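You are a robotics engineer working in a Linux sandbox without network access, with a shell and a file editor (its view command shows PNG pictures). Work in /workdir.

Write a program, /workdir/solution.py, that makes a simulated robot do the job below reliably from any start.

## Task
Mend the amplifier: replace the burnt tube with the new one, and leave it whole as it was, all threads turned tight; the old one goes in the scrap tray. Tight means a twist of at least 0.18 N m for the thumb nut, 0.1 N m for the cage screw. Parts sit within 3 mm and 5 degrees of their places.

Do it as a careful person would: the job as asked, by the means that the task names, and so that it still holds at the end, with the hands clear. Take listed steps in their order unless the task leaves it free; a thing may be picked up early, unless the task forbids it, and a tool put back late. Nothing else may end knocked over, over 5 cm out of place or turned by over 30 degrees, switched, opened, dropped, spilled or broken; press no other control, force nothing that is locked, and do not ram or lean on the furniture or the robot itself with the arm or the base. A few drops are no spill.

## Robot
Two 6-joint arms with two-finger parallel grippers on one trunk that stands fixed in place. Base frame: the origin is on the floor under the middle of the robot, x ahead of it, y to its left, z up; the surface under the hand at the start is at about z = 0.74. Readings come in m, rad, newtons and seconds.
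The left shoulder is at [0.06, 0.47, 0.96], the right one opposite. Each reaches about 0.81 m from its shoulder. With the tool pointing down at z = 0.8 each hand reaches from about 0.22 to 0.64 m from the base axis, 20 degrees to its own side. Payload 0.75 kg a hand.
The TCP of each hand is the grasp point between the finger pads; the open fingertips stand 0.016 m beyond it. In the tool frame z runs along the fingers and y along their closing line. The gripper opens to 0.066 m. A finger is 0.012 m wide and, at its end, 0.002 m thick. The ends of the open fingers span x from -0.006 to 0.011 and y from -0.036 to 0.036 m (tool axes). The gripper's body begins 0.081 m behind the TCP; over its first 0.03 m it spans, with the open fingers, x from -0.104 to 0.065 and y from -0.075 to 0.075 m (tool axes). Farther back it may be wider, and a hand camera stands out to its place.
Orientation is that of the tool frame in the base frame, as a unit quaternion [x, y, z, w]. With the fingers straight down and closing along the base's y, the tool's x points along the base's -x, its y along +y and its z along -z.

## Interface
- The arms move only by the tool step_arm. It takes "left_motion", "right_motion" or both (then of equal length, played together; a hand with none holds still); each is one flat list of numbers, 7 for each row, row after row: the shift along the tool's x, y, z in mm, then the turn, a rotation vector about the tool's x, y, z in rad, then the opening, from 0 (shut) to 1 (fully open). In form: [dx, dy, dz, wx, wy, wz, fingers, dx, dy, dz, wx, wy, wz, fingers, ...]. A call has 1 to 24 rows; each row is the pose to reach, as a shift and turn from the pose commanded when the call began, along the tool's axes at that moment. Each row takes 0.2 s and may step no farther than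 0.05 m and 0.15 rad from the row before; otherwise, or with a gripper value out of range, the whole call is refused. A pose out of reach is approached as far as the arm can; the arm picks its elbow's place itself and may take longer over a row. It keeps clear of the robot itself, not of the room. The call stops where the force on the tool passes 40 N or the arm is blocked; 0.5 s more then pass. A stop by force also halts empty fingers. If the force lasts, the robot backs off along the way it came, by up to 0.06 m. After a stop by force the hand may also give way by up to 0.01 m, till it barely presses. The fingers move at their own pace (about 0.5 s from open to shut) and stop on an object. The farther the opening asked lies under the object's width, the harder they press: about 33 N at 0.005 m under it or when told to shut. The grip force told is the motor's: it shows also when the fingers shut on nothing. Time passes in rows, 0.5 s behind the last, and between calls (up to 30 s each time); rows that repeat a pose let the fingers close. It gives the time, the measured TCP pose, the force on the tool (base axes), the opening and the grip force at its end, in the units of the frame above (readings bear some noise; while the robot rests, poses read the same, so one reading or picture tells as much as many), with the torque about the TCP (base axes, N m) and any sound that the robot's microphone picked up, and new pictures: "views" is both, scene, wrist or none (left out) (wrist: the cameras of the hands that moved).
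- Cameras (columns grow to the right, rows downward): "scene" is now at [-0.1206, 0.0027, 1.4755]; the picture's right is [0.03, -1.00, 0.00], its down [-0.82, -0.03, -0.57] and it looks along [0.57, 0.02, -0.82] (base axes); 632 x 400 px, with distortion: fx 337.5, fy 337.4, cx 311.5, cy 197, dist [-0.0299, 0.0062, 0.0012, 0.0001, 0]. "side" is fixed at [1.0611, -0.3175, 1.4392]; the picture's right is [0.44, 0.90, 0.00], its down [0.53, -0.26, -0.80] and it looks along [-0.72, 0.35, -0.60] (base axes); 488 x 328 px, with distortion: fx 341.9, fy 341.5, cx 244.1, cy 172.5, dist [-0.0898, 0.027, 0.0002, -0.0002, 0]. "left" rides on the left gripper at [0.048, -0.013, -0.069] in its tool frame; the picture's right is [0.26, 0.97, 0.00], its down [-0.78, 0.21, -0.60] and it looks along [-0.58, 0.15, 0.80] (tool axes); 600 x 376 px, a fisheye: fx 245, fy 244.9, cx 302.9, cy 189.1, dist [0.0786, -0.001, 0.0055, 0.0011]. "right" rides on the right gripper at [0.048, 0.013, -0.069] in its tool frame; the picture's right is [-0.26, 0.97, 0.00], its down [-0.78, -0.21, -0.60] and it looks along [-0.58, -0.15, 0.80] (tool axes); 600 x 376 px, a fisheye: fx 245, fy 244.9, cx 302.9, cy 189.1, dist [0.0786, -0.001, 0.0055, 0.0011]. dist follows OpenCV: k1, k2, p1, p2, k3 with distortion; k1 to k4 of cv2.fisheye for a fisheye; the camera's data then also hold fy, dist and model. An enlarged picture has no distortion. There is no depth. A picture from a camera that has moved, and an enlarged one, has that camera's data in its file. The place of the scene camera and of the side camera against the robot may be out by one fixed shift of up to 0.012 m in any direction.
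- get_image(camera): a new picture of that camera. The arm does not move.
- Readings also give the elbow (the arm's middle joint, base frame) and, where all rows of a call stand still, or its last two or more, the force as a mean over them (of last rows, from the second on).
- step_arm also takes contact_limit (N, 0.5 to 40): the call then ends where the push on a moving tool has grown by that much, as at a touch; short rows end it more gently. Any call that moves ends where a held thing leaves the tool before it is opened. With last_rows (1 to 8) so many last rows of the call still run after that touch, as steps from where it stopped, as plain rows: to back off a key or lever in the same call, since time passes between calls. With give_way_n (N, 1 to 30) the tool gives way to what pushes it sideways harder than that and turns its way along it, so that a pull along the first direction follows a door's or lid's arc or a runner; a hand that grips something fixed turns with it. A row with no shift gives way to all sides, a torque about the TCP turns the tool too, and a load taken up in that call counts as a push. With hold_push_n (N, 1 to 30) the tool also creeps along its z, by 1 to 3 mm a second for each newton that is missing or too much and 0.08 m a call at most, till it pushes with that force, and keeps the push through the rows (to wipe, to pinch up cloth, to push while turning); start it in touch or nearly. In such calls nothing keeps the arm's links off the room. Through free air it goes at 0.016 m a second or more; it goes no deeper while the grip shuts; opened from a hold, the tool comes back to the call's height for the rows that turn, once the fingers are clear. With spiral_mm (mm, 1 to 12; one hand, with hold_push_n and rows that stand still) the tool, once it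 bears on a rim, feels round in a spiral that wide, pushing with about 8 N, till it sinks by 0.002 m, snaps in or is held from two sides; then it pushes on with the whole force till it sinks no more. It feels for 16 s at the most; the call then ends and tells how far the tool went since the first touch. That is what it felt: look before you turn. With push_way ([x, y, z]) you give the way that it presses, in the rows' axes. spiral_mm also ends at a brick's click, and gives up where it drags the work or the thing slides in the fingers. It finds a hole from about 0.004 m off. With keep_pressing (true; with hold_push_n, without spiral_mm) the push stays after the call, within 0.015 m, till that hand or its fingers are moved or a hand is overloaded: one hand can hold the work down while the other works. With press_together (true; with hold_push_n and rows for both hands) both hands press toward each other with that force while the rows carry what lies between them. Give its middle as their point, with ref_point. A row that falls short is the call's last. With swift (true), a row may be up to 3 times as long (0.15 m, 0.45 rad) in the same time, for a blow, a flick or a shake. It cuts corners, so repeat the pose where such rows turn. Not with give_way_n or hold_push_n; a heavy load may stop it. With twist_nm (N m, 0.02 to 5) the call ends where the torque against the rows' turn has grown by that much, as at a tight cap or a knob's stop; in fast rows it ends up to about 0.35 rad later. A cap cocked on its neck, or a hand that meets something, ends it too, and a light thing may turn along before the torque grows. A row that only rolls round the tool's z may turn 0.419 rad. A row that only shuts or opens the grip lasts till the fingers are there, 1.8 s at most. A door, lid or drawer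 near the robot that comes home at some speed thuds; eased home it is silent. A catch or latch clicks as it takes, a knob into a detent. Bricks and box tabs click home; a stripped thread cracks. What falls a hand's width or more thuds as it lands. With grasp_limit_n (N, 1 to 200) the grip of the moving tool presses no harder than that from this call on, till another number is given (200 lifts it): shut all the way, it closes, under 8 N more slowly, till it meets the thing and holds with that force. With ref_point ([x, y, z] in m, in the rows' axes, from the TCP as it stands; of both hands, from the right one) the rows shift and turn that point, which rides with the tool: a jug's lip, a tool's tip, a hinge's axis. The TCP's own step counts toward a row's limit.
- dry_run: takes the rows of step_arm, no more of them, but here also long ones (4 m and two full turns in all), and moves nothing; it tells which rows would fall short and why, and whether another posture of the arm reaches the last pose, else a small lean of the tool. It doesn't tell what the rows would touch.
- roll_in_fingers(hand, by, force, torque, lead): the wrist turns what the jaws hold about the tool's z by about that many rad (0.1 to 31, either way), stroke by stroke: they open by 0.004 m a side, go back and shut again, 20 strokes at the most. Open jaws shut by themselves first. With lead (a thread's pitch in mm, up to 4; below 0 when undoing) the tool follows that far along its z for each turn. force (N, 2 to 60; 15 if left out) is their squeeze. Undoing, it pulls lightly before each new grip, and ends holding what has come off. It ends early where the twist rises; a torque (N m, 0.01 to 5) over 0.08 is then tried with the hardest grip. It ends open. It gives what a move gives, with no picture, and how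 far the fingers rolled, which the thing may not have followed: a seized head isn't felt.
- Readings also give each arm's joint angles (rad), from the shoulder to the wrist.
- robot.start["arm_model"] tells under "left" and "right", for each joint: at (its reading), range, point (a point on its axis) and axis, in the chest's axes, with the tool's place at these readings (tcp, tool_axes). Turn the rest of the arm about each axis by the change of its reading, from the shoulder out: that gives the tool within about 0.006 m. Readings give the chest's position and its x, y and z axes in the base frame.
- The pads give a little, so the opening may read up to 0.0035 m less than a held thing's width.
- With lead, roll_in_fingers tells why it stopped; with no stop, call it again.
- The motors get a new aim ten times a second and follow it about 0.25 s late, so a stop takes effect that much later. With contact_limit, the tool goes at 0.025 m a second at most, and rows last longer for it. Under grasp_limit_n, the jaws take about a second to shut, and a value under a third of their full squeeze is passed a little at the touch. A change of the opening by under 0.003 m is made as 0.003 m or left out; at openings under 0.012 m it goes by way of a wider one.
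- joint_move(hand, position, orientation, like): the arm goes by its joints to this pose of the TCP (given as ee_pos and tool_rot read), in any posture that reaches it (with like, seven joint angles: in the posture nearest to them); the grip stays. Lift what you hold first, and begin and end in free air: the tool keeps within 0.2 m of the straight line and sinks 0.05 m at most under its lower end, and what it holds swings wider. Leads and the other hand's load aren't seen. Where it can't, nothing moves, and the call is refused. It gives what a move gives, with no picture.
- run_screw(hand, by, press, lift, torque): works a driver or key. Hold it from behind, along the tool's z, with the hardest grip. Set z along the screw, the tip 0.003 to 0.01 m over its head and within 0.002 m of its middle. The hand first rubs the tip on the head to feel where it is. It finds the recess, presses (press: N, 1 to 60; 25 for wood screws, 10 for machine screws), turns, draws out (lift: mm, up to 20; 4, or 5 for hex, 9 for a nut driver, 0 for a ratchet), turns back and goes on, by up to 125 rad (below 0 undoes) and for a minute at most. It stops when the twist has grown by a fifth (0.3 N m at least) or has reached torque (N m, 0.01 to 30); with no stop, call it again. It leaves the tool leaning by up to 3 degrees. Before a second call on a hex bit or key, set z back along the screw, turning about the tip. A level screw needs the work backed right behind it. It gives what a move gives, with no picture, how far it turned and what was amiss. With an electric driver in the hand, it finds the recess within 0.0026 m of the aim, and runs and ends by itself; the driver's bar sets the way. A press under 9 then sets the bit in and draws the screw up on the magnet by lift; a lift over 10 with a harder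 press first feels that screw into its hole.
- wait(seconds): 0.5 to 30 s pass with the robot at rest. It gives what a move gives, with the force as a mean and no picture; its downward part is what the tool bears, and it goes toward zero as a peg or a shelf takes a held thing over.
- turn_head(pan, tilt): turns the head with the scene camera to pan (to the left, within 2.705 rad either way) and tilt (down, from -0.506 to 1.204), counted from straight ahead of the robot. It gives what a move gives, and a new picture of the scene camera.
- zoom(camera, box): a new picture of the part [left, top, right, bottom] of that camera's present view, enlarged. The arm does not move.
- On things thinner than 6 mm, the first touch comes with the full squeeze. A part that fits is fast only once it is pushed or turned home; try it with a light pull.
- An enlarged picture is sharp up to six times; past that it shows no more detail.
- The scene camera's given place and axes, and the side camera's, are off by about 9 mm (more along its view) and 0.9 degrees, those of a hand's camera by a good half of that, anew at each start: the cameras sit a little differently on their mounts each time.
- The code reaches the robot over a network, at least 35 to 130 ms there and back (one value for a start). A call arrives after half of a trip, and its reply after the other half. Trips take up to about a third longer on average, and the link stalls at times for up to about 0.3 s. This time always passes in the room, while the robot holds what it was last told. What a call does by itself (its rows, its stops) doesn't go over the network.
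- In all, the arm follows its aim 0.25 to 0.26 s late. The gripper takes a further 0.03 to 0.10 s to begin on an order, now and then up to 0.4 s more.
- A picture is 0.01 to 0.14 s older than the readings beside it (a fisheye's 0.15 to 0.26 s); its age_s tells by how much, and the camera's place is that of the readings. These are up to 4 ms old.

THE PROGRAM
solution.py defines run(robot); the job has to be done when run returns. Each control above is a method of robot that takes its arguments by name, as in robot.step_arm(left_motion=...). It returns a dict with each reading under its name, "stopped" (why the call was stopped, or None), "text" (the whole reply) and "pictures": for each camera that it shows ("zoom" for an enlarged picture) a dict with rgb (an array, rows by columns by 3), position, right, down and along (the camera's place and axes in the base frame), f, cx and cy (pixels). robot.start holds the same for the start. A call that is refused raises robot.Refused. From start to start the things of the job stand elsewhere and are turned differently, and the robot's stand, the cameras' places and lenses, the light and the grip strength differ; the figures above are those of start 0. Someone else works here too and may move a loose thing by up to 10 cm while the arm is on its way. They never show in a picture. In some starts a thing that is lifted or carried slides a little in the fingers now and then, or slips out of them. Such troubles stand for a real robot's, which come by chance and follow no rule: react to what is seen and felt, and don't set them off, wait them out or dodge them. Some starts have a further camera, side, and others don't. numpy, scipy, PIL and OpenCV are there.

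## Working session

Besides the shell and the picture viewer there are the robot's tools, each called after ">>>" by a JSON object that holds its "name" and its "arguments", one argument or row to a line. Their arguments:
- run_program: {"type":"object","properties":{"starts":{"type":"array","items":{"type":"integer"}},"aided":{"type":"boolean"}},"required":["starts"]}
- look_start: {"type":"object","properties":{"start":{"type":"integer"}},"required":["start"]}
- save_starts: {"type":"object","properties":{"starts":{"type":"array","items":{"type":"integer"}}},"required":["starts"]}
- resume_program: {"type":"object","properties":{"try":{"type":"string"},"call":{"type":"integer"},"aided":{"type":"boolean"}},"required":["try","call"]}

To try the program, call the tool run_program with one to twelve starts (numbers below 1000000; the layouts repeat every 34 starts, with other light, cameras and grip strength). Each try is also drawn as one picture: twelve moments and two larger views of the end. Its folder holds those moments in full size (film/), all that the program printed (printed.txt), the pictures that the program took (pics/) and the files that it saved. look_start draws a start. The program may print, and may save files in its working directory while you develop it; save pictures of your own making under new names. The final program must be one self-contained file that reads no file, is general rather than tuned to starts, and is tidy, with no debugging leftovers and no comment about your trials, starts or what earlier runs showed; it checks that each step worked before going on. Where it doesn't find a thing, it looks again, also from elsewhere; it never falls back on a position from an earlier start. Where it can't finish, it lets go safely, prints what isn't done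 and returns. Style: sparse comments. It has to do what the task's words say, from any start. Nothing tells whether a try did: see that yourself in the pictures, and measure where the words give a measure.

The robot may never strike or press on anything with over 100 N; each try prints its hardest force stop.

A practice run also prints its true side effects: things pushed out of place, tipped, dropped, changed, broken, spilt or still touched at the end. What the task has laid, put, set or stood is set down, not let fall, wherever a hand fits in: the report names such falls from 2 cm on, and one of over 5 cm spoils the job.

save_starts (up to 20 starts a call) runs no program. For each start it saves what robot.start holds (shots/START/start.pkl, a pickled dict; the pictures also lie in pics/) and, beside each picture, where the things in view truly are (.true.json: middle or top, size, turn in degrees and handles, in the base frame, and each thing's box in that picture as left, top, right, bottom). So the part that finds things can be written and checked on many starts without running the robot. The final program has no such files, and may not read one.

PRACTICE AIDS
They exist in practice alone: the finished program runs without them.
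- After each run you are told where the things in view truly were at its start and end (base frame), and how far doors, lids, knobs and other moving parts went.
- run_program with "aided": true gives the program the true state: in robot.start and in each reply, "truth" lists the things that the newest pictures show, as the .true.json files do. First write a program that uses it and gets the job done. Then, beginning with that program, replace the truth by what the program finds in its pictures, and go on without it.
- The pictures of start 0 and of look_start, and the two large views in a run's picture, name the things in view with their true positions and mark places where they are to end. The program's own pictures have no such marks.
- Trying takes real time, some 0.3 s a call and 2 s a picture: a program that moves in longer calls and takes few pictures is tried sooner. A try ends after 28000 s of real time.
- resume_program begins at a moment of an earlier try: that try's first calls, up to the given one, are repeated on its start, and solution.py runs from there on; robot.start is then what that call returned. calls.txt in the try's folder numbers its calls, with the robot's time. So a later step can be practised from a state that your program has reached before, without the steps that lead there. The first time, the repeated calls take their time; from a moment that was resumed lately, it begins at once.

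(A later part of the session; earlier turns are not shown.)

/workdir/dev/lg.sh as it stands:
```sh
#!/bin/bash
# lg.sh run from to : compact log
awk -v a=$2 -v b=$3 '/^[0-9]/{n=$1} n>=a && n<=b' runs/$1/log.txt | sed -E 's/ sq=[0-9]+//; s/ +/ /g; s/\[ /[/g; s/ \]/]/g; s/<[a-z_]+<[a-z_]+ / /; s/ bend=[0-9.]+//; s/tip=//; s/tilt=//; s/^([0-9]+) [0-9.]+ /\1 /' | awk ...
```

View /workdir/v/a.png

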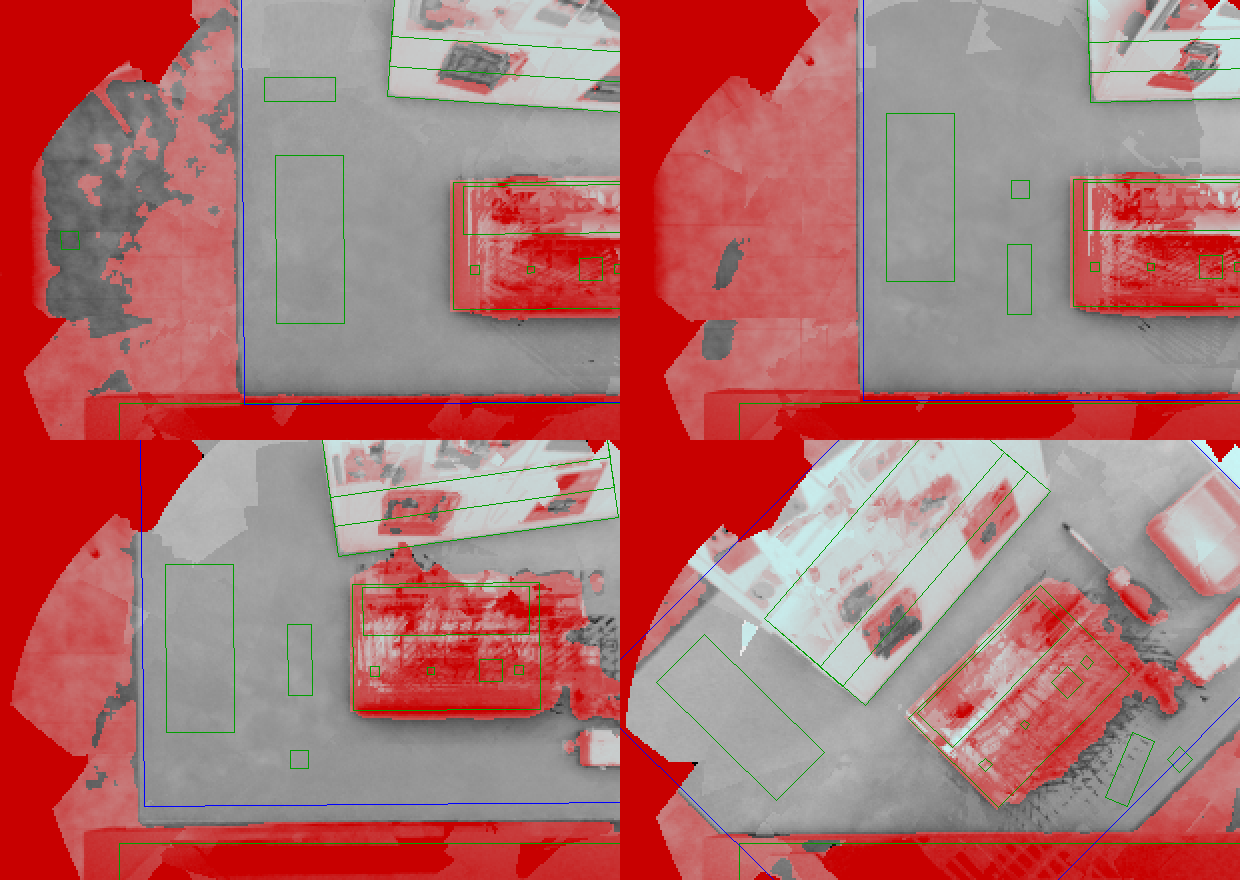

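```bash
cd /workdir; for s in 358 373 416; do echo $s; grep "bar_shape v=3" runs/081_start$s/log.txt | awk '$NF>0.3' | cut -c1-110; done; grep -n "rake" runs/081_start358/log.txt | sed -E 's/ sq=[0-9]+//; s/ +/ /g' | cut -c1-150 | grep -v dry_run; grep -n "^# key\|TROUBLE\|^# room\|^# rise\|=====" runs/081_start358/log.txt | cut -c1-110
```

```text
358
# fit397 bar_shape v=3 at [340.3 181.2 752. ] moved [-0.5  0.9  0. ] [ 0.   0.  -0.3] merit 0.52
# fit399 bar_shape v=3 at [340.3 181.2 752. ] moved [0.3 1.2 0. ] [ 0.  0. -0.] merit 0.52
# fit403 bar_shape v=3 at [275.9 218.1 752. ] moved [1.9 2.1 0. ] [0.  0.  0.4] merit 0.61
# fit407 bar_shape v=3 at [275.4 219.  752. ] moved [-0.5  0.9  0. ] [ 0.   0.  -0.7] merit 0.51
# fit408 bar_shape v=3 at [275.4 218.9 752. ] moved [-1.6 -0.1  0. ] [ 0.   0.  -0.4] merit 0.51
# fit412 bar_shape v=3 at [275.  221.5 752. ] moved [-0.4  2.5  0. ] [0. 0. 0.] merit 0.51
# fit417 bar_shape v=3 at [274.8 227.6 752. ] moved [-0.2  6.1  0. ] [ 0.   0.  -0.4] merit 0.52
# fit423 bar_shape v=3 at [273.1 173.5 752. ] moved [-0.9 -0.5  0. ] [ 0.   0.  -0.3] merit 0.57
# fit427 bar_shape v=3 at [273.  171.5 752. ] moved [-0.1 -2.   0. ] [ 0.  0. -1.] merit 0.52
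373
# fit194 bar_shape v=3 at [429.5 330.3 752. ] moved [-0.8 -0.1  0. ] [ 0.   0.  -0.6] merit 0.51
# fit195 bar_shape v=3 at [429.4 330.2 752. ] moved [2.4 3.2 0. ] [ 0.   0.  -0.1] merit 0.51
# fit200 bar_shape v=3 at [357.7 331.6 752. ] moved [2.7 1.6 0. ] [0.  0.  1.5] merit 0.68
# fit204 bar_shape v=3 at [356.7 331.7 752. ] moved [-0.9  0.   0. ] [0.  0.  0.1] merit 0.53
# fit205 bar_shape v=3 at [356.8 331.7 752. ] moved [-1.2 -1.3  0. ] [0.  0.  1.3] merit 0.53
# fit209 bar_shape v=3 at [402.  327.9 752. ] moved [ 1.5 -1.1  0. ] [ 0.   0.  -0.5] merit 0.52
# fit210 bar_shape v=3 at [402.  327.9 752. ] moved [2.  0.9 0. ] [ 0.   0.  -0.1] merit 0.52
416
# fit160 bar_shape v=3 at [429.4 329.4 752. ] moved [-0.7 -0.3  0. ] [ 0.   0.  -0.3] merit 0.49
# fit161 bar_shape v=3 at [429.6 329.5 752. ] moved [-0.4  2.5  0. ] [0.  0.  0.2] merit 0.49
# fit166 bar_shape v=3 at [515.8 358.2 752. ] moved [-4.2  1.2  0. ] [0.  0.  1.4] merit 0.42
# fit170 bar_shape v=3 at [516.9 359.1 752. ] moved [1.1 0.9 0. ] [ 0.   0.  -0.5] merit 0.47
# fit171 bar_shape v=3 at [517.1 359.  752. ] moved [0.1 2.  0. ] [0. 0. 1.] merit 0.48
# fit175 bar_shape v=3 at [517.1 359.  752. ] moved [0. 0. 0.] [0. 0. 0.] merit 0.49
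# fit176 bar_shape v=3 at [517. 359. 752.] moved [0. 2. 0.] [0.  0.  0.8] merit 0.49
# fit180 bar_shape v=3 at [516.9 359.  752. ] moved [-0.2 -0.   0. ] [0.  0.  0.3] merit 0.47
# fit181 bar_shape v=3 at [517.1 358.6 752. ] moved [0.1 1.6 0. ] [0.  0.  0.3] merit 0.47
# fit185 bar_shape v=3 at [517.2 359.1 752. ] moved [0.3 0.1 0. ] [ 0.   0.  -0.7] merit 0.47
# fit186 bar_shape v=3 at [517.2 359.  752. ] moved [0.2 2.  0. ] [0.  0.  0.3] merit 0.47
1229:657 1117.7 l set_grip<rake<fetch n=1 tip=[274.2 219.3 925.6] tilt=[-0.4 0.7] q6=2.098 bend=1.79 w=4.5 F=[ 1. -1.3 3.3] 
1233:660 1126.3 l lower<come_down<rake n=5 tip=[276.5 249.6 749.1] tilt=[ 0.1 32.7] q6=1.172 bend=1.67 w=3.0 F=[ 2.6 -5.2 17.2] 
1234:661 1127.2 l go<come_down<rake n=2 tip=[275. 250.8 777.2] tilt=[-2.8 35.2] q6=1.099 bend=1.62 w=4.5 F=[-0.6 1.7 -8.8] 
1235:# TROUBLE something is in the way of the fingers Trouble ['bar_on:565', 'put_over_stud:370', 'obtain:233', 'fetch:343', 'rake:326', 'come_down:17
1251:672 1143.2 l set_grip<rake<fetch n=1 tip=[274.4 219.8 925.7] tilt=[-0.4 0.4] q6=-2.093 bend=1.80 w=4.5 F=[ 3.4 -4.9 3.5] 
1256:676 1155.0 l lower<come_down<rake n=5 tip=[276.8 255.2 748.4] tilt=[ 0.2 32.9] q6=1.177 bend=1.68 w=2.7 F=[ 1.8 -1.4 15.8] 
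1257:677 1156.0 l go<come_down<rake n=2 tip=[275.7 251.6 777.3] tilt=[-2.4 35.4] q6=1.099 bend=1.62 w=4.5 F=[-1.5 0.8 -9.1] 
1258:# TROUBLE something is in the way of the fingers Trouble ['bar_on:565', 'put_over_stud:370', 'obtain:233', 'fetch:343', 'rake:326', 'come_down:17
1274:688 1172.3 l set_grip<rake<fetch n=1 tip=[273. 223.3 925.6] tilt=[-0.6 0.4] q6=-2.094 bend=1.81 w=4.2 F=[-3.3 2.4 1.8] 
1279:692 1184.3 l lower<come_down<rake n=5 tip=[275.9 260.4 747.3] tilt=[ 0.5 32.7] q6=1.173 bend=1.71 w=2.7 F=[ 3.5 -5.5 14.4] 
1280:693 1186.5 l go<rake<fetch n=8 tip=[273. 202.7 742.7] tilt=[ 0.1 11.6] q6=1.031 bend=1.80 w=3.9 F=[ 6. -10.1 -7.2] 
1281:694 1187.5 l go<rake<fetch n=2 tip=[271.2 204.6 780.6] tilt=[-1.9 14.5] q6=0.993 bend=1.75 w=4.2 F=[ -0.9 0.9 -10. ] 
1:# ===== cal
63:# ===== amp
83:# ===== u0
168:# rise [-0.0385  0.2946  6.2078]
170:# ===== u1
258:# rise [0.0708 0.208  6.7906]
260:# ===== cageoff
275:# rises [11.2904 13.2893]
290:# ===== nutoff
387:# ===== baroff
417:# ===== which
427:# ===== scrap
478:# ===== new
615:# room 0.014442176433015066 0.6872128641137694 [ 0.0001 -0.0002  0.0174]
644:# TROUBLE the new tube does not go into its socket the right way Trouble ['fit_new:927']
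693:# TROUBLE the left hand did not get hold Trouble ['fit_new:918', 'hand_to_left:853', 'take_by_top:820']
765:# TROUBLE the key line of the tube is not in sight Trouble ['fit_new:918', 'hand_to_left:855', 'inspect_tu
864:# room 0.0010812593628009874 1.2557685232051492 [ 0.0004 -0.0001  0.0167]
967:# room 0.019000661180846125 3.976296242644441 [ 0.0004 -0.0003  0.0118]
1068:# room 0.015915895099554957 5.427965777937168 [0.005  0.0008 0.0231]
1161:# room 0.018041452488978 3.15550867871268 [ 0.0021 -0.0002  0.0141]
1174:# key -1.6331341126812866 0.785407031698746
1176:# ===== baron
1201:# TROUBLE the fingers did not get hold Trouble ['bar_on:565', 'put_over_stud:370', 'obtain:233', 'fetch:3
1235:# TROUBLE something is in the way of the fingers Trouble ['bar_on:565', 'put_over_stud:370', 'obtain:233'
1258:# TROUBLE something is in the way of the fingers Trouble ['bar_on:565', 'put_over_stud:370', 'obtain:233'
1329:# ===== nuton
1360:# TROUBLE something has slipped out of the left hand Lost ['nut_on:542', 'put_over_stud:372', 'travel:304
1469:# ===== nuttight
1632:# TROUBLE a thread does not come tight Trouble ['do_nut:550', 'do_up:109']
1825:# rise [ 0.0093  0.6    -4.9265]
1826:# TROUBLE a thread has not gone all the way Trouble ['do_nut:551', 'check_rise:135']
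1978:# TROUBLE a thread does not come tight Trouble ['do_nut:550', 'do_up:109']
2199:# rise [-0.4268 -0.3158 -5.2759]
2200:# TROUBLE a thread has not gone all the way Trouble ['do_nut:551', 'check_rise:135']
2376:# TROUBLE a thread does not come tight Trouble ['do_nut:550', 'do_up:109']
```

```bash
cd /workdir; dev/lg.sh 081_start405 292 480 | grep -v "get_image\|dry_run\|l roll\|r roll\| zoom\|tube_shape v=[234]\|joint_move" | cut -c1-175 | head -60; grep -n "^# grip\|^# close" runs/081_start405/log.txt | cut -c1-200 | tail -22
```

```text
292 wait 
# ===== new
293 l go n=1 [299. 381. 1042.4] [-0.2 -0.2] q6=-0.208 w=66.0 F=[-10. 2.8 -7.2] 
294 r set_grip n=1 [620.4 -102.2 813.7] [24.5 3.5] q6=0.562 w=65.6 F=[8.1 6. -5.6] 
295 r go n=24 [377.4 -25.7 926.7] [-0.3 -0.3] q6=2.101 w=65.6 F=[16.8 24.4 3.2] 
296 r go n=1 [377.2 -25.7 926.7] [-0.3 -0.3] q6=2.101 w=65.6 F=[16.2 23.7 3.2] 
# close 0.4625884777435608
# fit99 tube_shape v=1 at [407.2 -16.3 752.5] moved [0.2 -0.5 -0.2] [0.3 -0.6 0.1] merit 0.42
# grip 0.033 [12.3 18.2] [[0.253, -0.207, 0.945, -0.012], [-0.054, -0.978, -0.2, 0.003], [0.966, -0.0, -0.259, 0.01]]
304 r set_grip n=1 [377.9 -25.5 929.7] [-0.2 0.1] q6=-2.096 w=44.7 F=[3. 4.1 -3.8] 
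305 r go n=24 [399.5 -18. 976.7] [9.6 14.7] q6=0.381 w=44.7 F=[14.1 19.9 4.9] 
306 r go n=8 [402.3 -18.5 799.6] [10.9 15.8] q6=0.490 w=44.7 F=[1.1 2.9 4.6] 
307 r place n=6 [400.3 -17.8 784.1] [11.1 16.6] q6=0.483 w=44.7 F=[1.8 3.7 6.5]  miss [1.5 0.3 -1.2] bias [1.1 0.1 -0.8]
308 r place n=7 [402.5 -17.6 782.4] [11.1 16.3] q6=0.478 w=44.7 F=[2.2 2.6 4.4]  miss [-0.8 0.2 0.5] bias [0.7 0.2 -0.6]
309 r lower n=7 [402.8 -17.1 749.] [12.3 18.] q6=0.471 w=44.7 F=[1. 2.5 5.2] 
310 r set_grip n=1 [403.2 -16.9 748.3] [12.4 18.4] q6=0.465 w=31.5 F=[0.8 3.1 5.3] 
311 r go n=5 [401.8 -18.1 774.5] [12.2 18.2] q6=0.471 w=0.0 F=[2.9 5.5 0.9] stopped in row 5 (right hand): the held thing left the tool; the commanded pose is now the mea
# TROUBLE something has slipped out of the right hand Lost ['fit_new:917', 'pick_tube:792', 'take_up:780', 'go:293', 'drive:282', 'play:367']
312 r set_grip n=1 [401.6 -18.8 774.1] [12.1 18.1] q6=0.471 w=29.9 F=[-2.8 -2. -0.8] 
313 r go n=4 [395.3 -28.2 820.2] [12.6 18.8] q6=0.469 w=29.9 F=[9.2 13.3 -6.5] 
314 l go n=1 [300.1 380.4 1043.2] [-0.1 -0.1] q6=-0.207 w=66.0 F=[9.3 -1.8 5.7] 
315 r set_grip n=1 [395.2 -30.1 820.2] [12.6 18.4] q6=0.483 w=66.0 F=[4.4 5.7 -6.4] 
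316 r go n=7 [397.1 -30. 989.7] [13.2 18.9] q6=0.506 w=66.0 F=[0.5 -0.3 -8.1] 
318 r go n=17 [405.3 -17.9 964.6] [4.6 5.8] q6=2.102 w=66.0 F=[13. 17.6 6.7] 
324 r set_grip n=1 [405.1 -17.5 961.4] [4.6 5.8] q6=-2.096 w=66.0 F=[-0.1 -0.2 -4.1] 
325 r go n=6 [382. -6.2 941.] [2.4 3.7] q6=-2.100 w=66.0 F=[17.4 25.7 5.3] 
# close 0.41182100704898
# fit132 tube_shape v=1 at [413.7 0.9 753.3] moved [0.6 -0.5 -1.2] [-0.1 0.4 -0.2] merit 0.42
# grip 0.026 [19.8 4.9] [[-0.259, 0.013, 0.966, -0.008], [0.003, 1.0, -0.012, 0.0], [-0.966, -0.0, -0.259, 0.048]]
333 r set_grip n=1 [382.7 -5.5 946.1] [2.8 4.1] q6=2.099 w=38.1 F=[6.8 11.4 0.9] 
334 r go n=24 [376.1 -7.4 976.3] [11.9 2.3] q6=-0.510 w=38.1 F=[14.9 25.7 6.5] 
335 r go n=22 [371.6 -8. 793.6] [18.3 2.4] q6=-2.133 w=38.1 F=[0.7 3.2 4.8] 
336 r place n=6 [372.3 -8.6 778.7] [18.7 3.2] q6=-2.110 w=38.1 F=[1.1 4.1 4.3]  miss [-0.3 -0. -2.2] bias [-0.1 -0. -2.]
337 r lower n=8 [372.6 -8.6 742.4] [19.7 4.7] q6=-2.039 w=38.1 F=[0.5 3.9 5.4] 
338 r set_grip n=1 [373.4 -8.6 742.1] [20.2 4.8] q6=-2.020 w=24.3 F=[2.7 8.6 7.9] 
339 r go n=5 [372.2 -11.1 767.8] [19.9 4.3] q6=-2.056 w=24.3 F=[3.7 7.1 -8.9] 
341 r go n=24 [336. 6.7 980.9] [11.3 4.5] q6=-0.711 w=24.3 F=[-10.1 -21.1 -6.9] 
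342 r go n=24 [272.5 35. 937.4] [-4.8 3.9] q6=1.917 w=24.3 F=[12.3 27.2 2.9] 
343 r go n=7 [273.5 35.1 806.2] [-4.1 4.4] q6=1.873 w=24.3 F=[1. 3.6 4.6] 
344 r place n=6 [274.6 35.7 790.6] [-4.4 4.4] q6=1.871 w=24.3 F=[-0.9 -2.8 3.9]  miss [-0.4 -0.2 0.3] bias [-0.2 -0.1 0.1]
345 r lower n=14 [274.1 36. 754.4] [-4.4 4.6] q6=1.857 w=24.3 F=[-0.9 -2. 6.5] 
346 r set_grip n=1 [274. 35.7 753.7] [-4.4 4.6] q6=1.857 w=36.4 F=[1. 5.1 4.2] 
347 r go n=5 [274.7 35.2 800.6] [-5.3 2.5] q6=1.875 w=36.4 F=[-0.1 -1.6 -7.4] 
348 r set_grip n=1 [274.5 35.5 801.9] [-5.3 2.6] q6=1.876 w=66.0 F=[2.4 4.4 -5.4] 
349 r go n=12 [275.7 34.6 946.7] [0.3 0.4] q6=2.101 w=66.0 F=[12. 29.3 5.7] 
355 r set_grip n=1 [275.5 34.5 949.2] [0.3 0.8] q6=-2.098 w=66.0 F=[6.6 17. 3.1] 
356 r go n=9 [308. 81.9 940.7] [5.7 12.8] q6=-2.104 w=66.0 F=[11. 30.1 4.9] 
# close 0.34623960699764733
# fit157 tube_shape v=1 at [288.2 110.1 757.8] moved [0.6 -0.3 0.1] [-0.3 -0. -1.2] merit 0.29
363 r set_grip n=1 [307.8 82. 944.1] [5.8 13.4] q6=2.096 w=66.0 F=[9.8 23.6 4.] 
364 r go n=12 [488.8 40.7 946.5] [18.9 22.3] q6=2.102 w=66.0 F=[9. 13. 2.] 
# close 0.27742905296165016
370 r set_grip n=1 [489.1 41.4 949.2] [18.9 22.6] q6=-2.096 w=66.0 F=[-3. -3.8 -2.9] 
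371 r go n=8 [531.7 18.8 926.8] [21.1 22.] q6=-2.100 w=66.0 F=[22.6 25.4 2.2] 
# close 0.3250340331791855
# fit182 tube_shape v=1 at [542.1 28.6 755.1] moved [0.4 0.4 0.] [-0.7 0.7 -0.2] merit 0.25
378 l go n=1 [298.6 380.9 1042.2] [-0.2 0.3] q6=-0.203 w=66.0 F=[-8.8 5.5 -8.2] 
379 r set_grip n=1 [532.3 18.2 931.9] [21.4 22.3] q6=2.096 w=66.0 F=[0. -1.1 -4.1] 
380 r go n=24 [477.1 -256. 1024.2] [18.7 -1.7] q6=-0.245 w=66.0 F=[13. 9. 2.8] 
824:# close 0.1787377959521501
852:# close 0.24032357640241767
906:# close 0.42611152831965937
910:# grip 0.033 [13.9 19.4] [[0.0, -0.41, 0.912, -0.011], [-0.0, 0.912, 0.41, -0.005], [-1.0, -0.0, -0.0, 0.011]]
962:# close 0.3682721392574753
996:# close 0.2853518517821759
1014:# close 0.27509493161950016
1064:# close 0.34787613230663017
1104:# close 0.24415656992486653
1120:# close 0.3681319718412871
1172:# close 0.2567133148856111
1190:# close 0.26596538242695134
1226:# close 0.26742744203059093
1280:# close 0.41304595782837733
1284:# grip 0.033 [14.9 18.3] [[0.0, -0.411, 0.912, -0.011], [-0.0, 0.912, 0.411, -0.005], [-1.0, -0.0, 0.0, 0.011]]
1336:# close 0.36936766595411763
1340:# grip 0.033 [13.6 19.8] [[0.0, -0.412, 0.911, -0.011], [-0.0, 0.911, 0.412, -0.005], [-1.0, -0.0, -0.0, 0.011]]
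1395:# close 0.38059947021030194
1429:# close 0.31176128105902656
1445:# close 0.29048971467321916
1492:# close 0.44324115761687105
1496:# grip 0.026 [11.1 14.8] [[0.259, -0.021, 0.966, -0.012], [-0.005, -1.0, -0.02, 0.0], [0.966, 0.0, -0.259, 0.044]]
```

```bash
cd /workdir; ls runs/081_start405/film runs/081_start358/film | tr '\n' ' '; python - <<'E'
import cv2,glob,numpy as np
f=sorted(glob.glob('/workdir/runs/081_start405/film/*')); g=sorted(glob.glob('/workdir/runs/081_start358/film/*'))
ims=[cv2.resize(cv2.imread(p)[0:260,130:520],None,fx=1.6,fy=1.6,interpolation=cv2.INTER_CUBIC) for p in (f[7],f[8],f[9],f[11])]
cv2.imwrite('/workdir/v/a.png',np.vstack([np.hstack(ims[:2]),np.hstack(ims[2:])]))
E
```

```text
runs/081_start358/film: 00_0s.png 01_55s.png 02_156s.png 03_256s.png 04_408s.png 05_629s.png 06_961s.png 07_1183s.png 08_1455s.png 09_1791s.png 10_2451s.png 11_2792s.png  runs/081_start405/film: 00_0s.png 01_42s.png 02_102s.png 03_147s.png 04_213s.png 05_305s.png 06_387s.png 07_540s.png 08_747s.png 09_926s.png 10_1086s.png 11_1212s.png 
```

View /workdir/v/a.png

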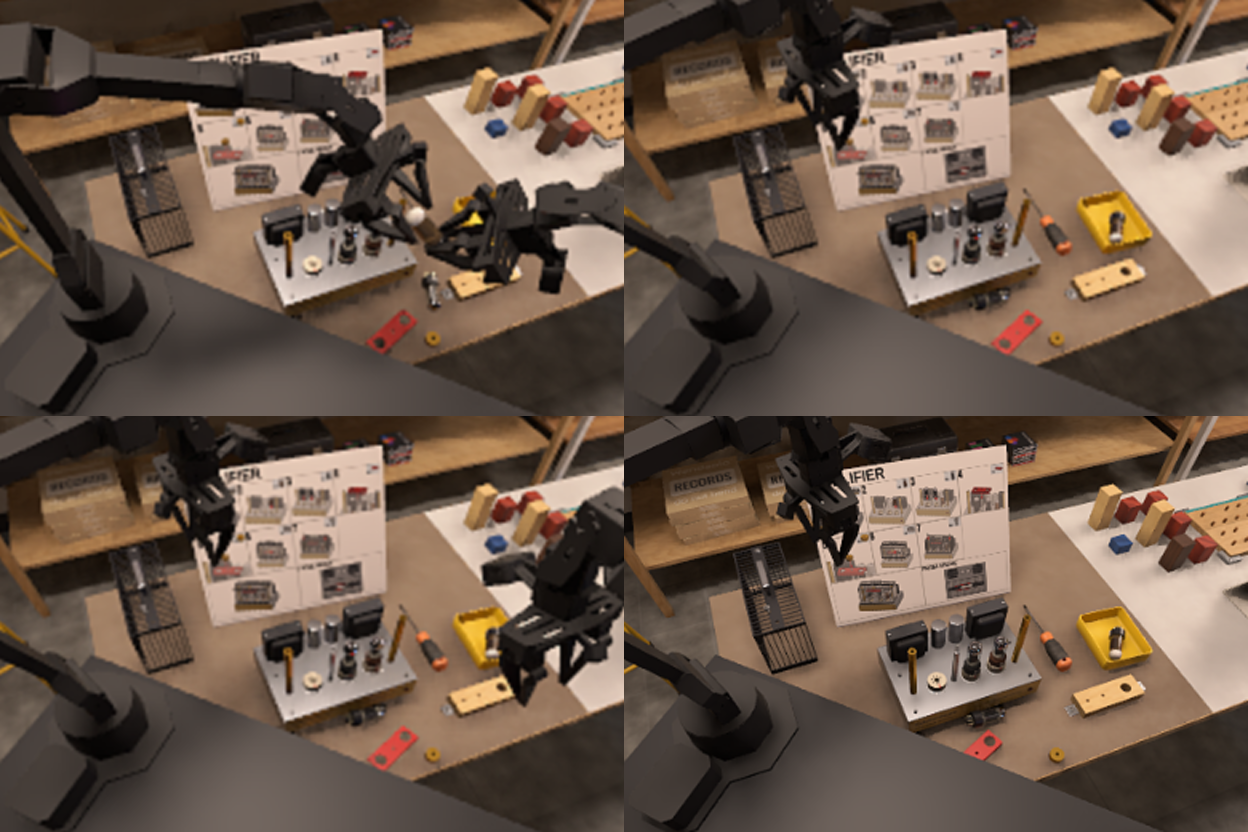

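```bash
cd /workdir; dev/lg.sh 081_start358 744 822 | grep "^# fit\|TROUBLE\|lower\|set_grip\|heard" | awk '!/^# fit/ || $NF>0.3' | cut -c1-140 | head -30; grep "nut_shape" runs/081_start358/log.txt | head -12 | cut -c1-100; echo; grep -n "^# rise\|^# head\|TROUBLE" runs/081_start373/log.txt | cut -c1-100 | tail -12; dev/lg.sh 081_start373 900 925 | cut -c1-150
```

```text
744 l set_grip n=1 [476.6 181. 748.1] [3. -0.6] q6=0.587 w=25.5 F=[8.9 -6.8 10.2] 
# TROUBLE something has slipped out of the left hand Lost ['nut_on:542', 'put_over_stud:372', 'travel:304', 'go:293', 'drive:282', 'play:367
746 l set_grip n=1 [474.7 181.9 835.7] [2.6 -0.3] q6=0.582 w=30.0 F=[9.9 -6.3 1.7] 
748 l set_grip n=1 [473.5 181. 882.6] [3.3 -0.8] q6=0.579 w=66.0 F=[5.4 -3.3 -6.5] 
# fit440 nut_shape v=3 at [466.5 136.7 740.] moved [0.5 -1.3 0.] [0. 0. 0.] merit 0.82
757 l set_grip n=1 [473.8 181.7 929.4] [-0.2 -0.] q6=-2.096 w=66.0 F=[-12.7 8.6 -1.9] 
# fit444 nut_shape v=3 at [466.8 136.5 740.] moved [0.3 -0.2 0.] [0. 0. 0.] merit 0.84
# fit445 nut_shape v=3 at [466.7 136.6 740.] moved [0.7 1.6 0.] [0. 0. 0.] merit 0.84
764 l set_grip n=1 [466.3 137.7 951.] [0.5 -0.3] q6=2.093 w=66.0 F=[-3.7 4.4 -2.7] 
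# fit449 nut_shape v=3 at [466.6 136.3 740.] moved [-0.1 -0.3 0.] [0. 0. 0.] merit 0.84
# fit450 nut_shape v=3 at [466.6 136.3 740.] moved [0.6 1.3 0.] [0. 0. 0.] merit 0.84
772 l set_grip n=1 [464.5 136.4 946.7] [-0.1 -0.1] q6=-2.098 w=42.9 F=[2.5 -3.8 -2.1] 
776 l lower n=5 [467. 131. 751.3] [-0.1 -34.6] q6=-1.892 w=42.9 F=[2.8 -2.2 5.1] 
777 l set_grip n=1 [467.1 131.1 750.9] [-0.1 -34.6] q6=-1.892 w=25.5 F=[-1.8 1.9 7.9] 
784 l lower n=9 [344.6 181. 750.] [35. -0.5] q6=2.351 w=25.5 F=[-3.8 4.8 13.8] 
786 l set_grip n=1 [344.6 180.9 749.9] [34.9 -0.4] q6=2.342 w=42.6 F=[0. 0.5 -2.5] 
788 l set_grip n=1 [345.5 182.9 788.3] [31.6 3.2] q6=1.866 w=65.4 F=[0.9 -2. -9.4] 
# fit454 nut_shape v=3 at [339.9 180.7 740.] moved [0.4 -0.2 0.] [0. 0. 0.] merit 0.81
# fit455 nut_shape v=3 at [339.8 180.7 740.] moved [2.8 0.7 0.] [0. 0. 0.] merit 0.81
# fit456 nut_shape v=3 at [346. 380.6 740.] moved [-3. 5.6 0.] [0. 0. 0.] merit 0.31
797 l set_grip n=1 [339. 182.5 926.7] [-0.5 0.2] q6=-2.103 w=42.6 F=[-2.4 1.6 0.1] 
803 l lower n=4 [340.2 180.6 747.6] [2.7 -0.5] q6=0.808 w=42.6 F=[2. -3.6 6.4] 
804 l set_grip n=1 [340.1 180.8 747.3] [2.7 -0.5] q6=0.809 w=25.5 F=[-5.8 4.4 8.3] 
# fit459 nut_shape v=1 at [356.9 -14.4 947.3] moved [-1.2 2.1 -2.4] [0. 0. 0.] merit 0.49
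# fit460 nut_shape v=1 at [357.9 -15.8 945.2] moved [-0.2 0.7 -4.5] [-1.2 -0.8 0.] merit 0.56
815 l lower n=6 [360.3 -19.6 905.2] [0.5 -1.5] q6=0.006 w=25.5 F=[9.6 -17. 12.3] 
816 l lower n=2 [360.5 -19.7 905.] [0.5 -1.5] q6=0.007 w=25.5 F=[7.2 -11.4 11.4] 
817 l set_grip n=1 [360.6 -19.5 905.6] [0.6 -1.5] q6=0.006 w=35.4 F=[5.2 -8.7 2.8] 
819 l set_grip n=1 [360.5 -19.5 905.4] [0.6 -1.5] q6=0.007 w=35.4 F=[4.4 -7.4 3.] 
# fit40 nut_shape v=1 at [358.1 -14.9 885.3] moved [-1.5  1.7  0. ] [0. 0. 0.] merit 0.64
# fit41 nut_shape v=1 at [360.5 -16.4 885.3] moved [0.9 0.2 0. ] [0. 0. 0.] merit 0.62
# fit42 nut_shape v=1 at [357.9 -18.4 885.3] moved [-1.7 -1.8  0. ] [0. 0. 0.] merit 0.59
# fit43 nut_shape v=1 at [357.9 -16.1 888.4] moved [-0.9  0.3  0. ] [0. 0. 0.] merit 0.85
# fit44 nut_shape v=1 at [359.4 -15.3 888.4] moved [0.6 1.1 0. ] [0. 0. 0.] merit 0.77
# fit45 nut_shape v=1 at [359.  -17.7 888.4] moved [ 0.3 -1.3  0. ] [0. 0. 0.] merit 0.80
# fit46 nut_shape v=1 at [360.2 -16.4 892.4] moved [1.4 0.  1.1] [0. 0. 0.] merit 0.76
# fit434 nut_shape v=3 at [476.1 180.1 740. ] moved [0.7 0.2 0. ] [0. 0. 0.] merit 0.81
# fit435 nut_shape v=3 at [476.2 180.1 740. ] moved [1.2 0.1 0. ] [0. 0. 0.] merit 0.81
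# fit436 nut_shape v=3 at [434.7 378.5 740. ] moved [4.7 0.5 0. ] [0. 0. 0.] merit 0.32
# fit437 nut_shape v=3 at [230.2 -55.7 740. ] moved [1.2 1.3 0. ] [0. 0. 0.] merit 0.20
# fit438 nut_shape v=3 at [214.4 -70.7 740. ] moved [0.4 1.3 0. ] [0. 0. 0.] merit 0.18

994:# heads 1.63 [[0.3, 0.7, 16.1], [-0.1, 1.1, 16.2]] [ 0.   0.3 -0.4]
998:# heads 1.63 [[-0.2, -0.1, 11.7], [-0.7, 0.4, 11.5]] [-0.   0.2 -0.3]
1002:# heads 1.64 [[0.0, 0.4, 8.8], [-0.4, 0.8, 9.5]] [ 0.2  0.4 -0.4]
1007:# heads 1.63 [[-0.1, -0.7, 6.5], [-0.1, 0.1, 7.9]] [ 0.4  0.4 -0.4]
1012:# heads 1.63 [[-0.5, 0.8, 5.0], [0.1, -0.6, 6.6]] [ 0.4  0.4 -0.4]
1017:# heads 1.02 [[-0.5, -0.4, -0.0], [0.4, 6.0, -0.3]] [-0.1 -0.1 -0.3]
1037:# head [-0.0874 -0.0459  5.5953]
1146:# rise [-0.2583 -0.0357  0.2744]
1163:# head [-0.1693  0.1133  5.9353]
2171:# TROUBLE a thread does not come tight Trouble ['do_screw:125', 'do_up:109']
2189:# head [-0.3459 -0.2925 -0.0331]
2472:# rise [-0.4499 -0.3365 -0.6524]

900 l place n=7 [411.5 5.7 919.6] [2.9 -3.7] q6=2.900 w=19.2 F=[13.9 -21.1 16.3]  miss [1.2 -0.6 1.5] bias [1.1 0.3 -2.8]
901 l place n=7 [414.2 5.1 920.6] [2.9 -3.7] q6=2.899 w=18.9 F=[3.1 -5.1 5.8]  miss [-1.6 -0.1 0.4] bias [-0.1 0.3 -2.2]
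902 l set_grip n=1 [413.8 4.8 920.6] [2.8 -3.8] q6=2.898 w=9.3 F=[-19. 24.2 0.5] 
903 l roll n=12 [413.7 4.1 921.] [2.8 -4.2] q6=2.420 w=9.3 F=[16.3 -24.1 11.5] stopped in row 3 (left hand): the torque grew by the amount asked; the 
904 l set_grip n=1 [414. 4. 921.4] [2.9 -4.2] q6=2.436 w=19.2 F=[-13.3 16.4 -5.9] 
905 l go n=2 [414.8 3.1 945.9] [4.1 -5.6] q6=2.447 w=19.2 F=[-1.8 4.9 -8.] 
906 joint_move anchor 
907 l place n=11 [413.3 3. 920.7] [2.7 -3.9] q6=0.099 w=19.2 F=[5.3 -7.2 6.4]  miss [0.3 0.5 -0.5] bias [0.1 0.5 -2.4]
908 l set_grip n=1 [414.3 3.7 920.5] [2.8 -3.8] q6=0.099 w=9.3 F=[-13.5 15.9 -0.4] 
909 l roll n=6 [413.3 2.2 920.9] [2.7 -4.2] q6=-0.888 w=9.3 F=[14.9 -21.4 14.8] 
910 l set_grip n=1 [414. 2.7 920.9] [2.9 -4.1] q6=-0.898 w=19.2 F=[5.4 -8.8 8.8] 
911 l place n=9 [413.8 3.9 920.4] [2.8 -3.6] q6=0.100 w=19.2 F=[-3.3 3.8 2.5]  miss [-0.3 -0.4 -0.3] bias [-0. 0.3 -2.5]
912 l set_grip n=1 [414.1 3.8 920.3] [2.8 -3.8] q6=0.098 w=9.3 F=[14.5 -19.8 14.9] 
913 l roll n=8 [414. 3.3 920.7] [2.8 -4.2] q6=-0.490 w=9.0 F=[15.6 -21.7 14.7] 
914 l set_grip n=1 [414.6 4.1 920.9] [2.7 -3.8] q6=-0.497 w=18.9 F=[-18.3 25.1 -4.] 
915 l place n=15 [411.8 5.6 919.7] [2.9 -3.7] q6=2.896 w=18.9 F=[9.7 -13.5 11.9]  miss [0.8 -0.6 1.3] bias [0.4 0.1 -1.6]
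916 l place n=7 [413. 4.8 922.8] [2.8 -3.7] q6=2.901 w=18.9 F=[4.9 -7.1 8.5]  miss [-0.4 0.2 -1.7] bias [0.2 0.1 -2.7]
917 l place n=7 [412.9 4.7 921.] [2.8 -3.5] q6=2.901 w=18.9 F=[-1.6 -0.8 3.9]  miss [-0.3 0.4 0.] bias [0.1 0.3 -2.6]
918 l set_grip n=1 [413.7 4.6 920.] [2.7 -3.8] q6=2.899 w=9.6 F=[12.8 -17.6 12.6] 
919 l roll n=12 [413.7 4.5 920.8] [2.6 -3.8] q6=2.666 w=9.0 F=[-16.6 21.5 -8.7] stopped in row 3 (left hand): the torque grew by the amount asked; the
920 l set_grip n=1 [414. 4.7 921.1] [2.7 -3.8] q6=2.677 w=18.9 F=[-7. 11. -2.8] 
921 l go n=2 [414.8 4. 947.7] [4.2 -5.5] q6=2.691 w=18.9 F=[-3.6 5.9 -8.4] 
922 joint_move anchor 
923 l place n=12 [413.8 3.2 920.6] [3.1 -3.9] q6=0.100 w=18.9 F=[4.9 -7.3 9.3]  miss [-0.2 0.2 -0.4] bias [0. 0.4 -2.8]
924 l set_grip n=1 [414.5 3.4 920.5] [3.1 -3.9] q6=0.100 w=9.3 F=[-16.1 21.4 0.1] 
925 l roll n=6 [413.5 2.2 921.] [2.7 -4.2] q6=-0.882 w=9.3 F=[-3.2 3.7 4.4] 
```

```bash
cd /workdir; ls; wc -l src/*.py; cat build.py; cat /tmp/ed.py; ls runs | tail -5
```

```text
__pycache__
build.py
dev
mont.py
old
pics
runs
shots
solution.py
src
start0
v
   282 src/a_geom.py
   396 src/b_arm.py
    76 src/c_calib.py
   121 src/d_fit.py
   119 src/d_parts.py
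   204 src/e_find.py
   117 src/f_thread.py
   973 src/g_job.py
    12 src/h_run.py
  2300 total
import glob,re,sys
s=''.join(open(f).read() for f in sorted(glob.glob('/workdir/src/[a-y]_*.py')))
s=''.join(l for l in s.splitlines(True) if not l.strip().startswith('note('))
assert 'note(' not in s
out=sys.argv[1] if len(sys.argv)>1 else '/workdir/solution.py'
open(out,'w').write(s); compile(s,out,'exec'); print(out,len(s.splitlines()),'lines')
def sub(p,a,b,cnt=1):
    s=open(p).read()
    assert s.count(a)>=1,('missing',a[:60])
    assert cnt==0 or s.count(a)==cnt,('count',s.count(a),a[:60])
    open(p,'w').write(s.replace(a,b))
def between(p,a,b,new):
    s=open(p).read(); assert s.count(a)==1,('a',s.count(a),a); i=s.index(a); j=s.index(b,i+1)
    open(p,'w').write(s[:i]+new+s[j:])
G='/workdir/src/g_job.py'; B='/workdir/src/b_arm.py'; E='/workdir/src/e_find.py'; T='/workdir/src/f_thread.py'; D='/workdir/src/d_parts.py'; A='/workdir/src/a_geom.py'
081_start418
081_start421
081_start424
081_start425
081_start427
```

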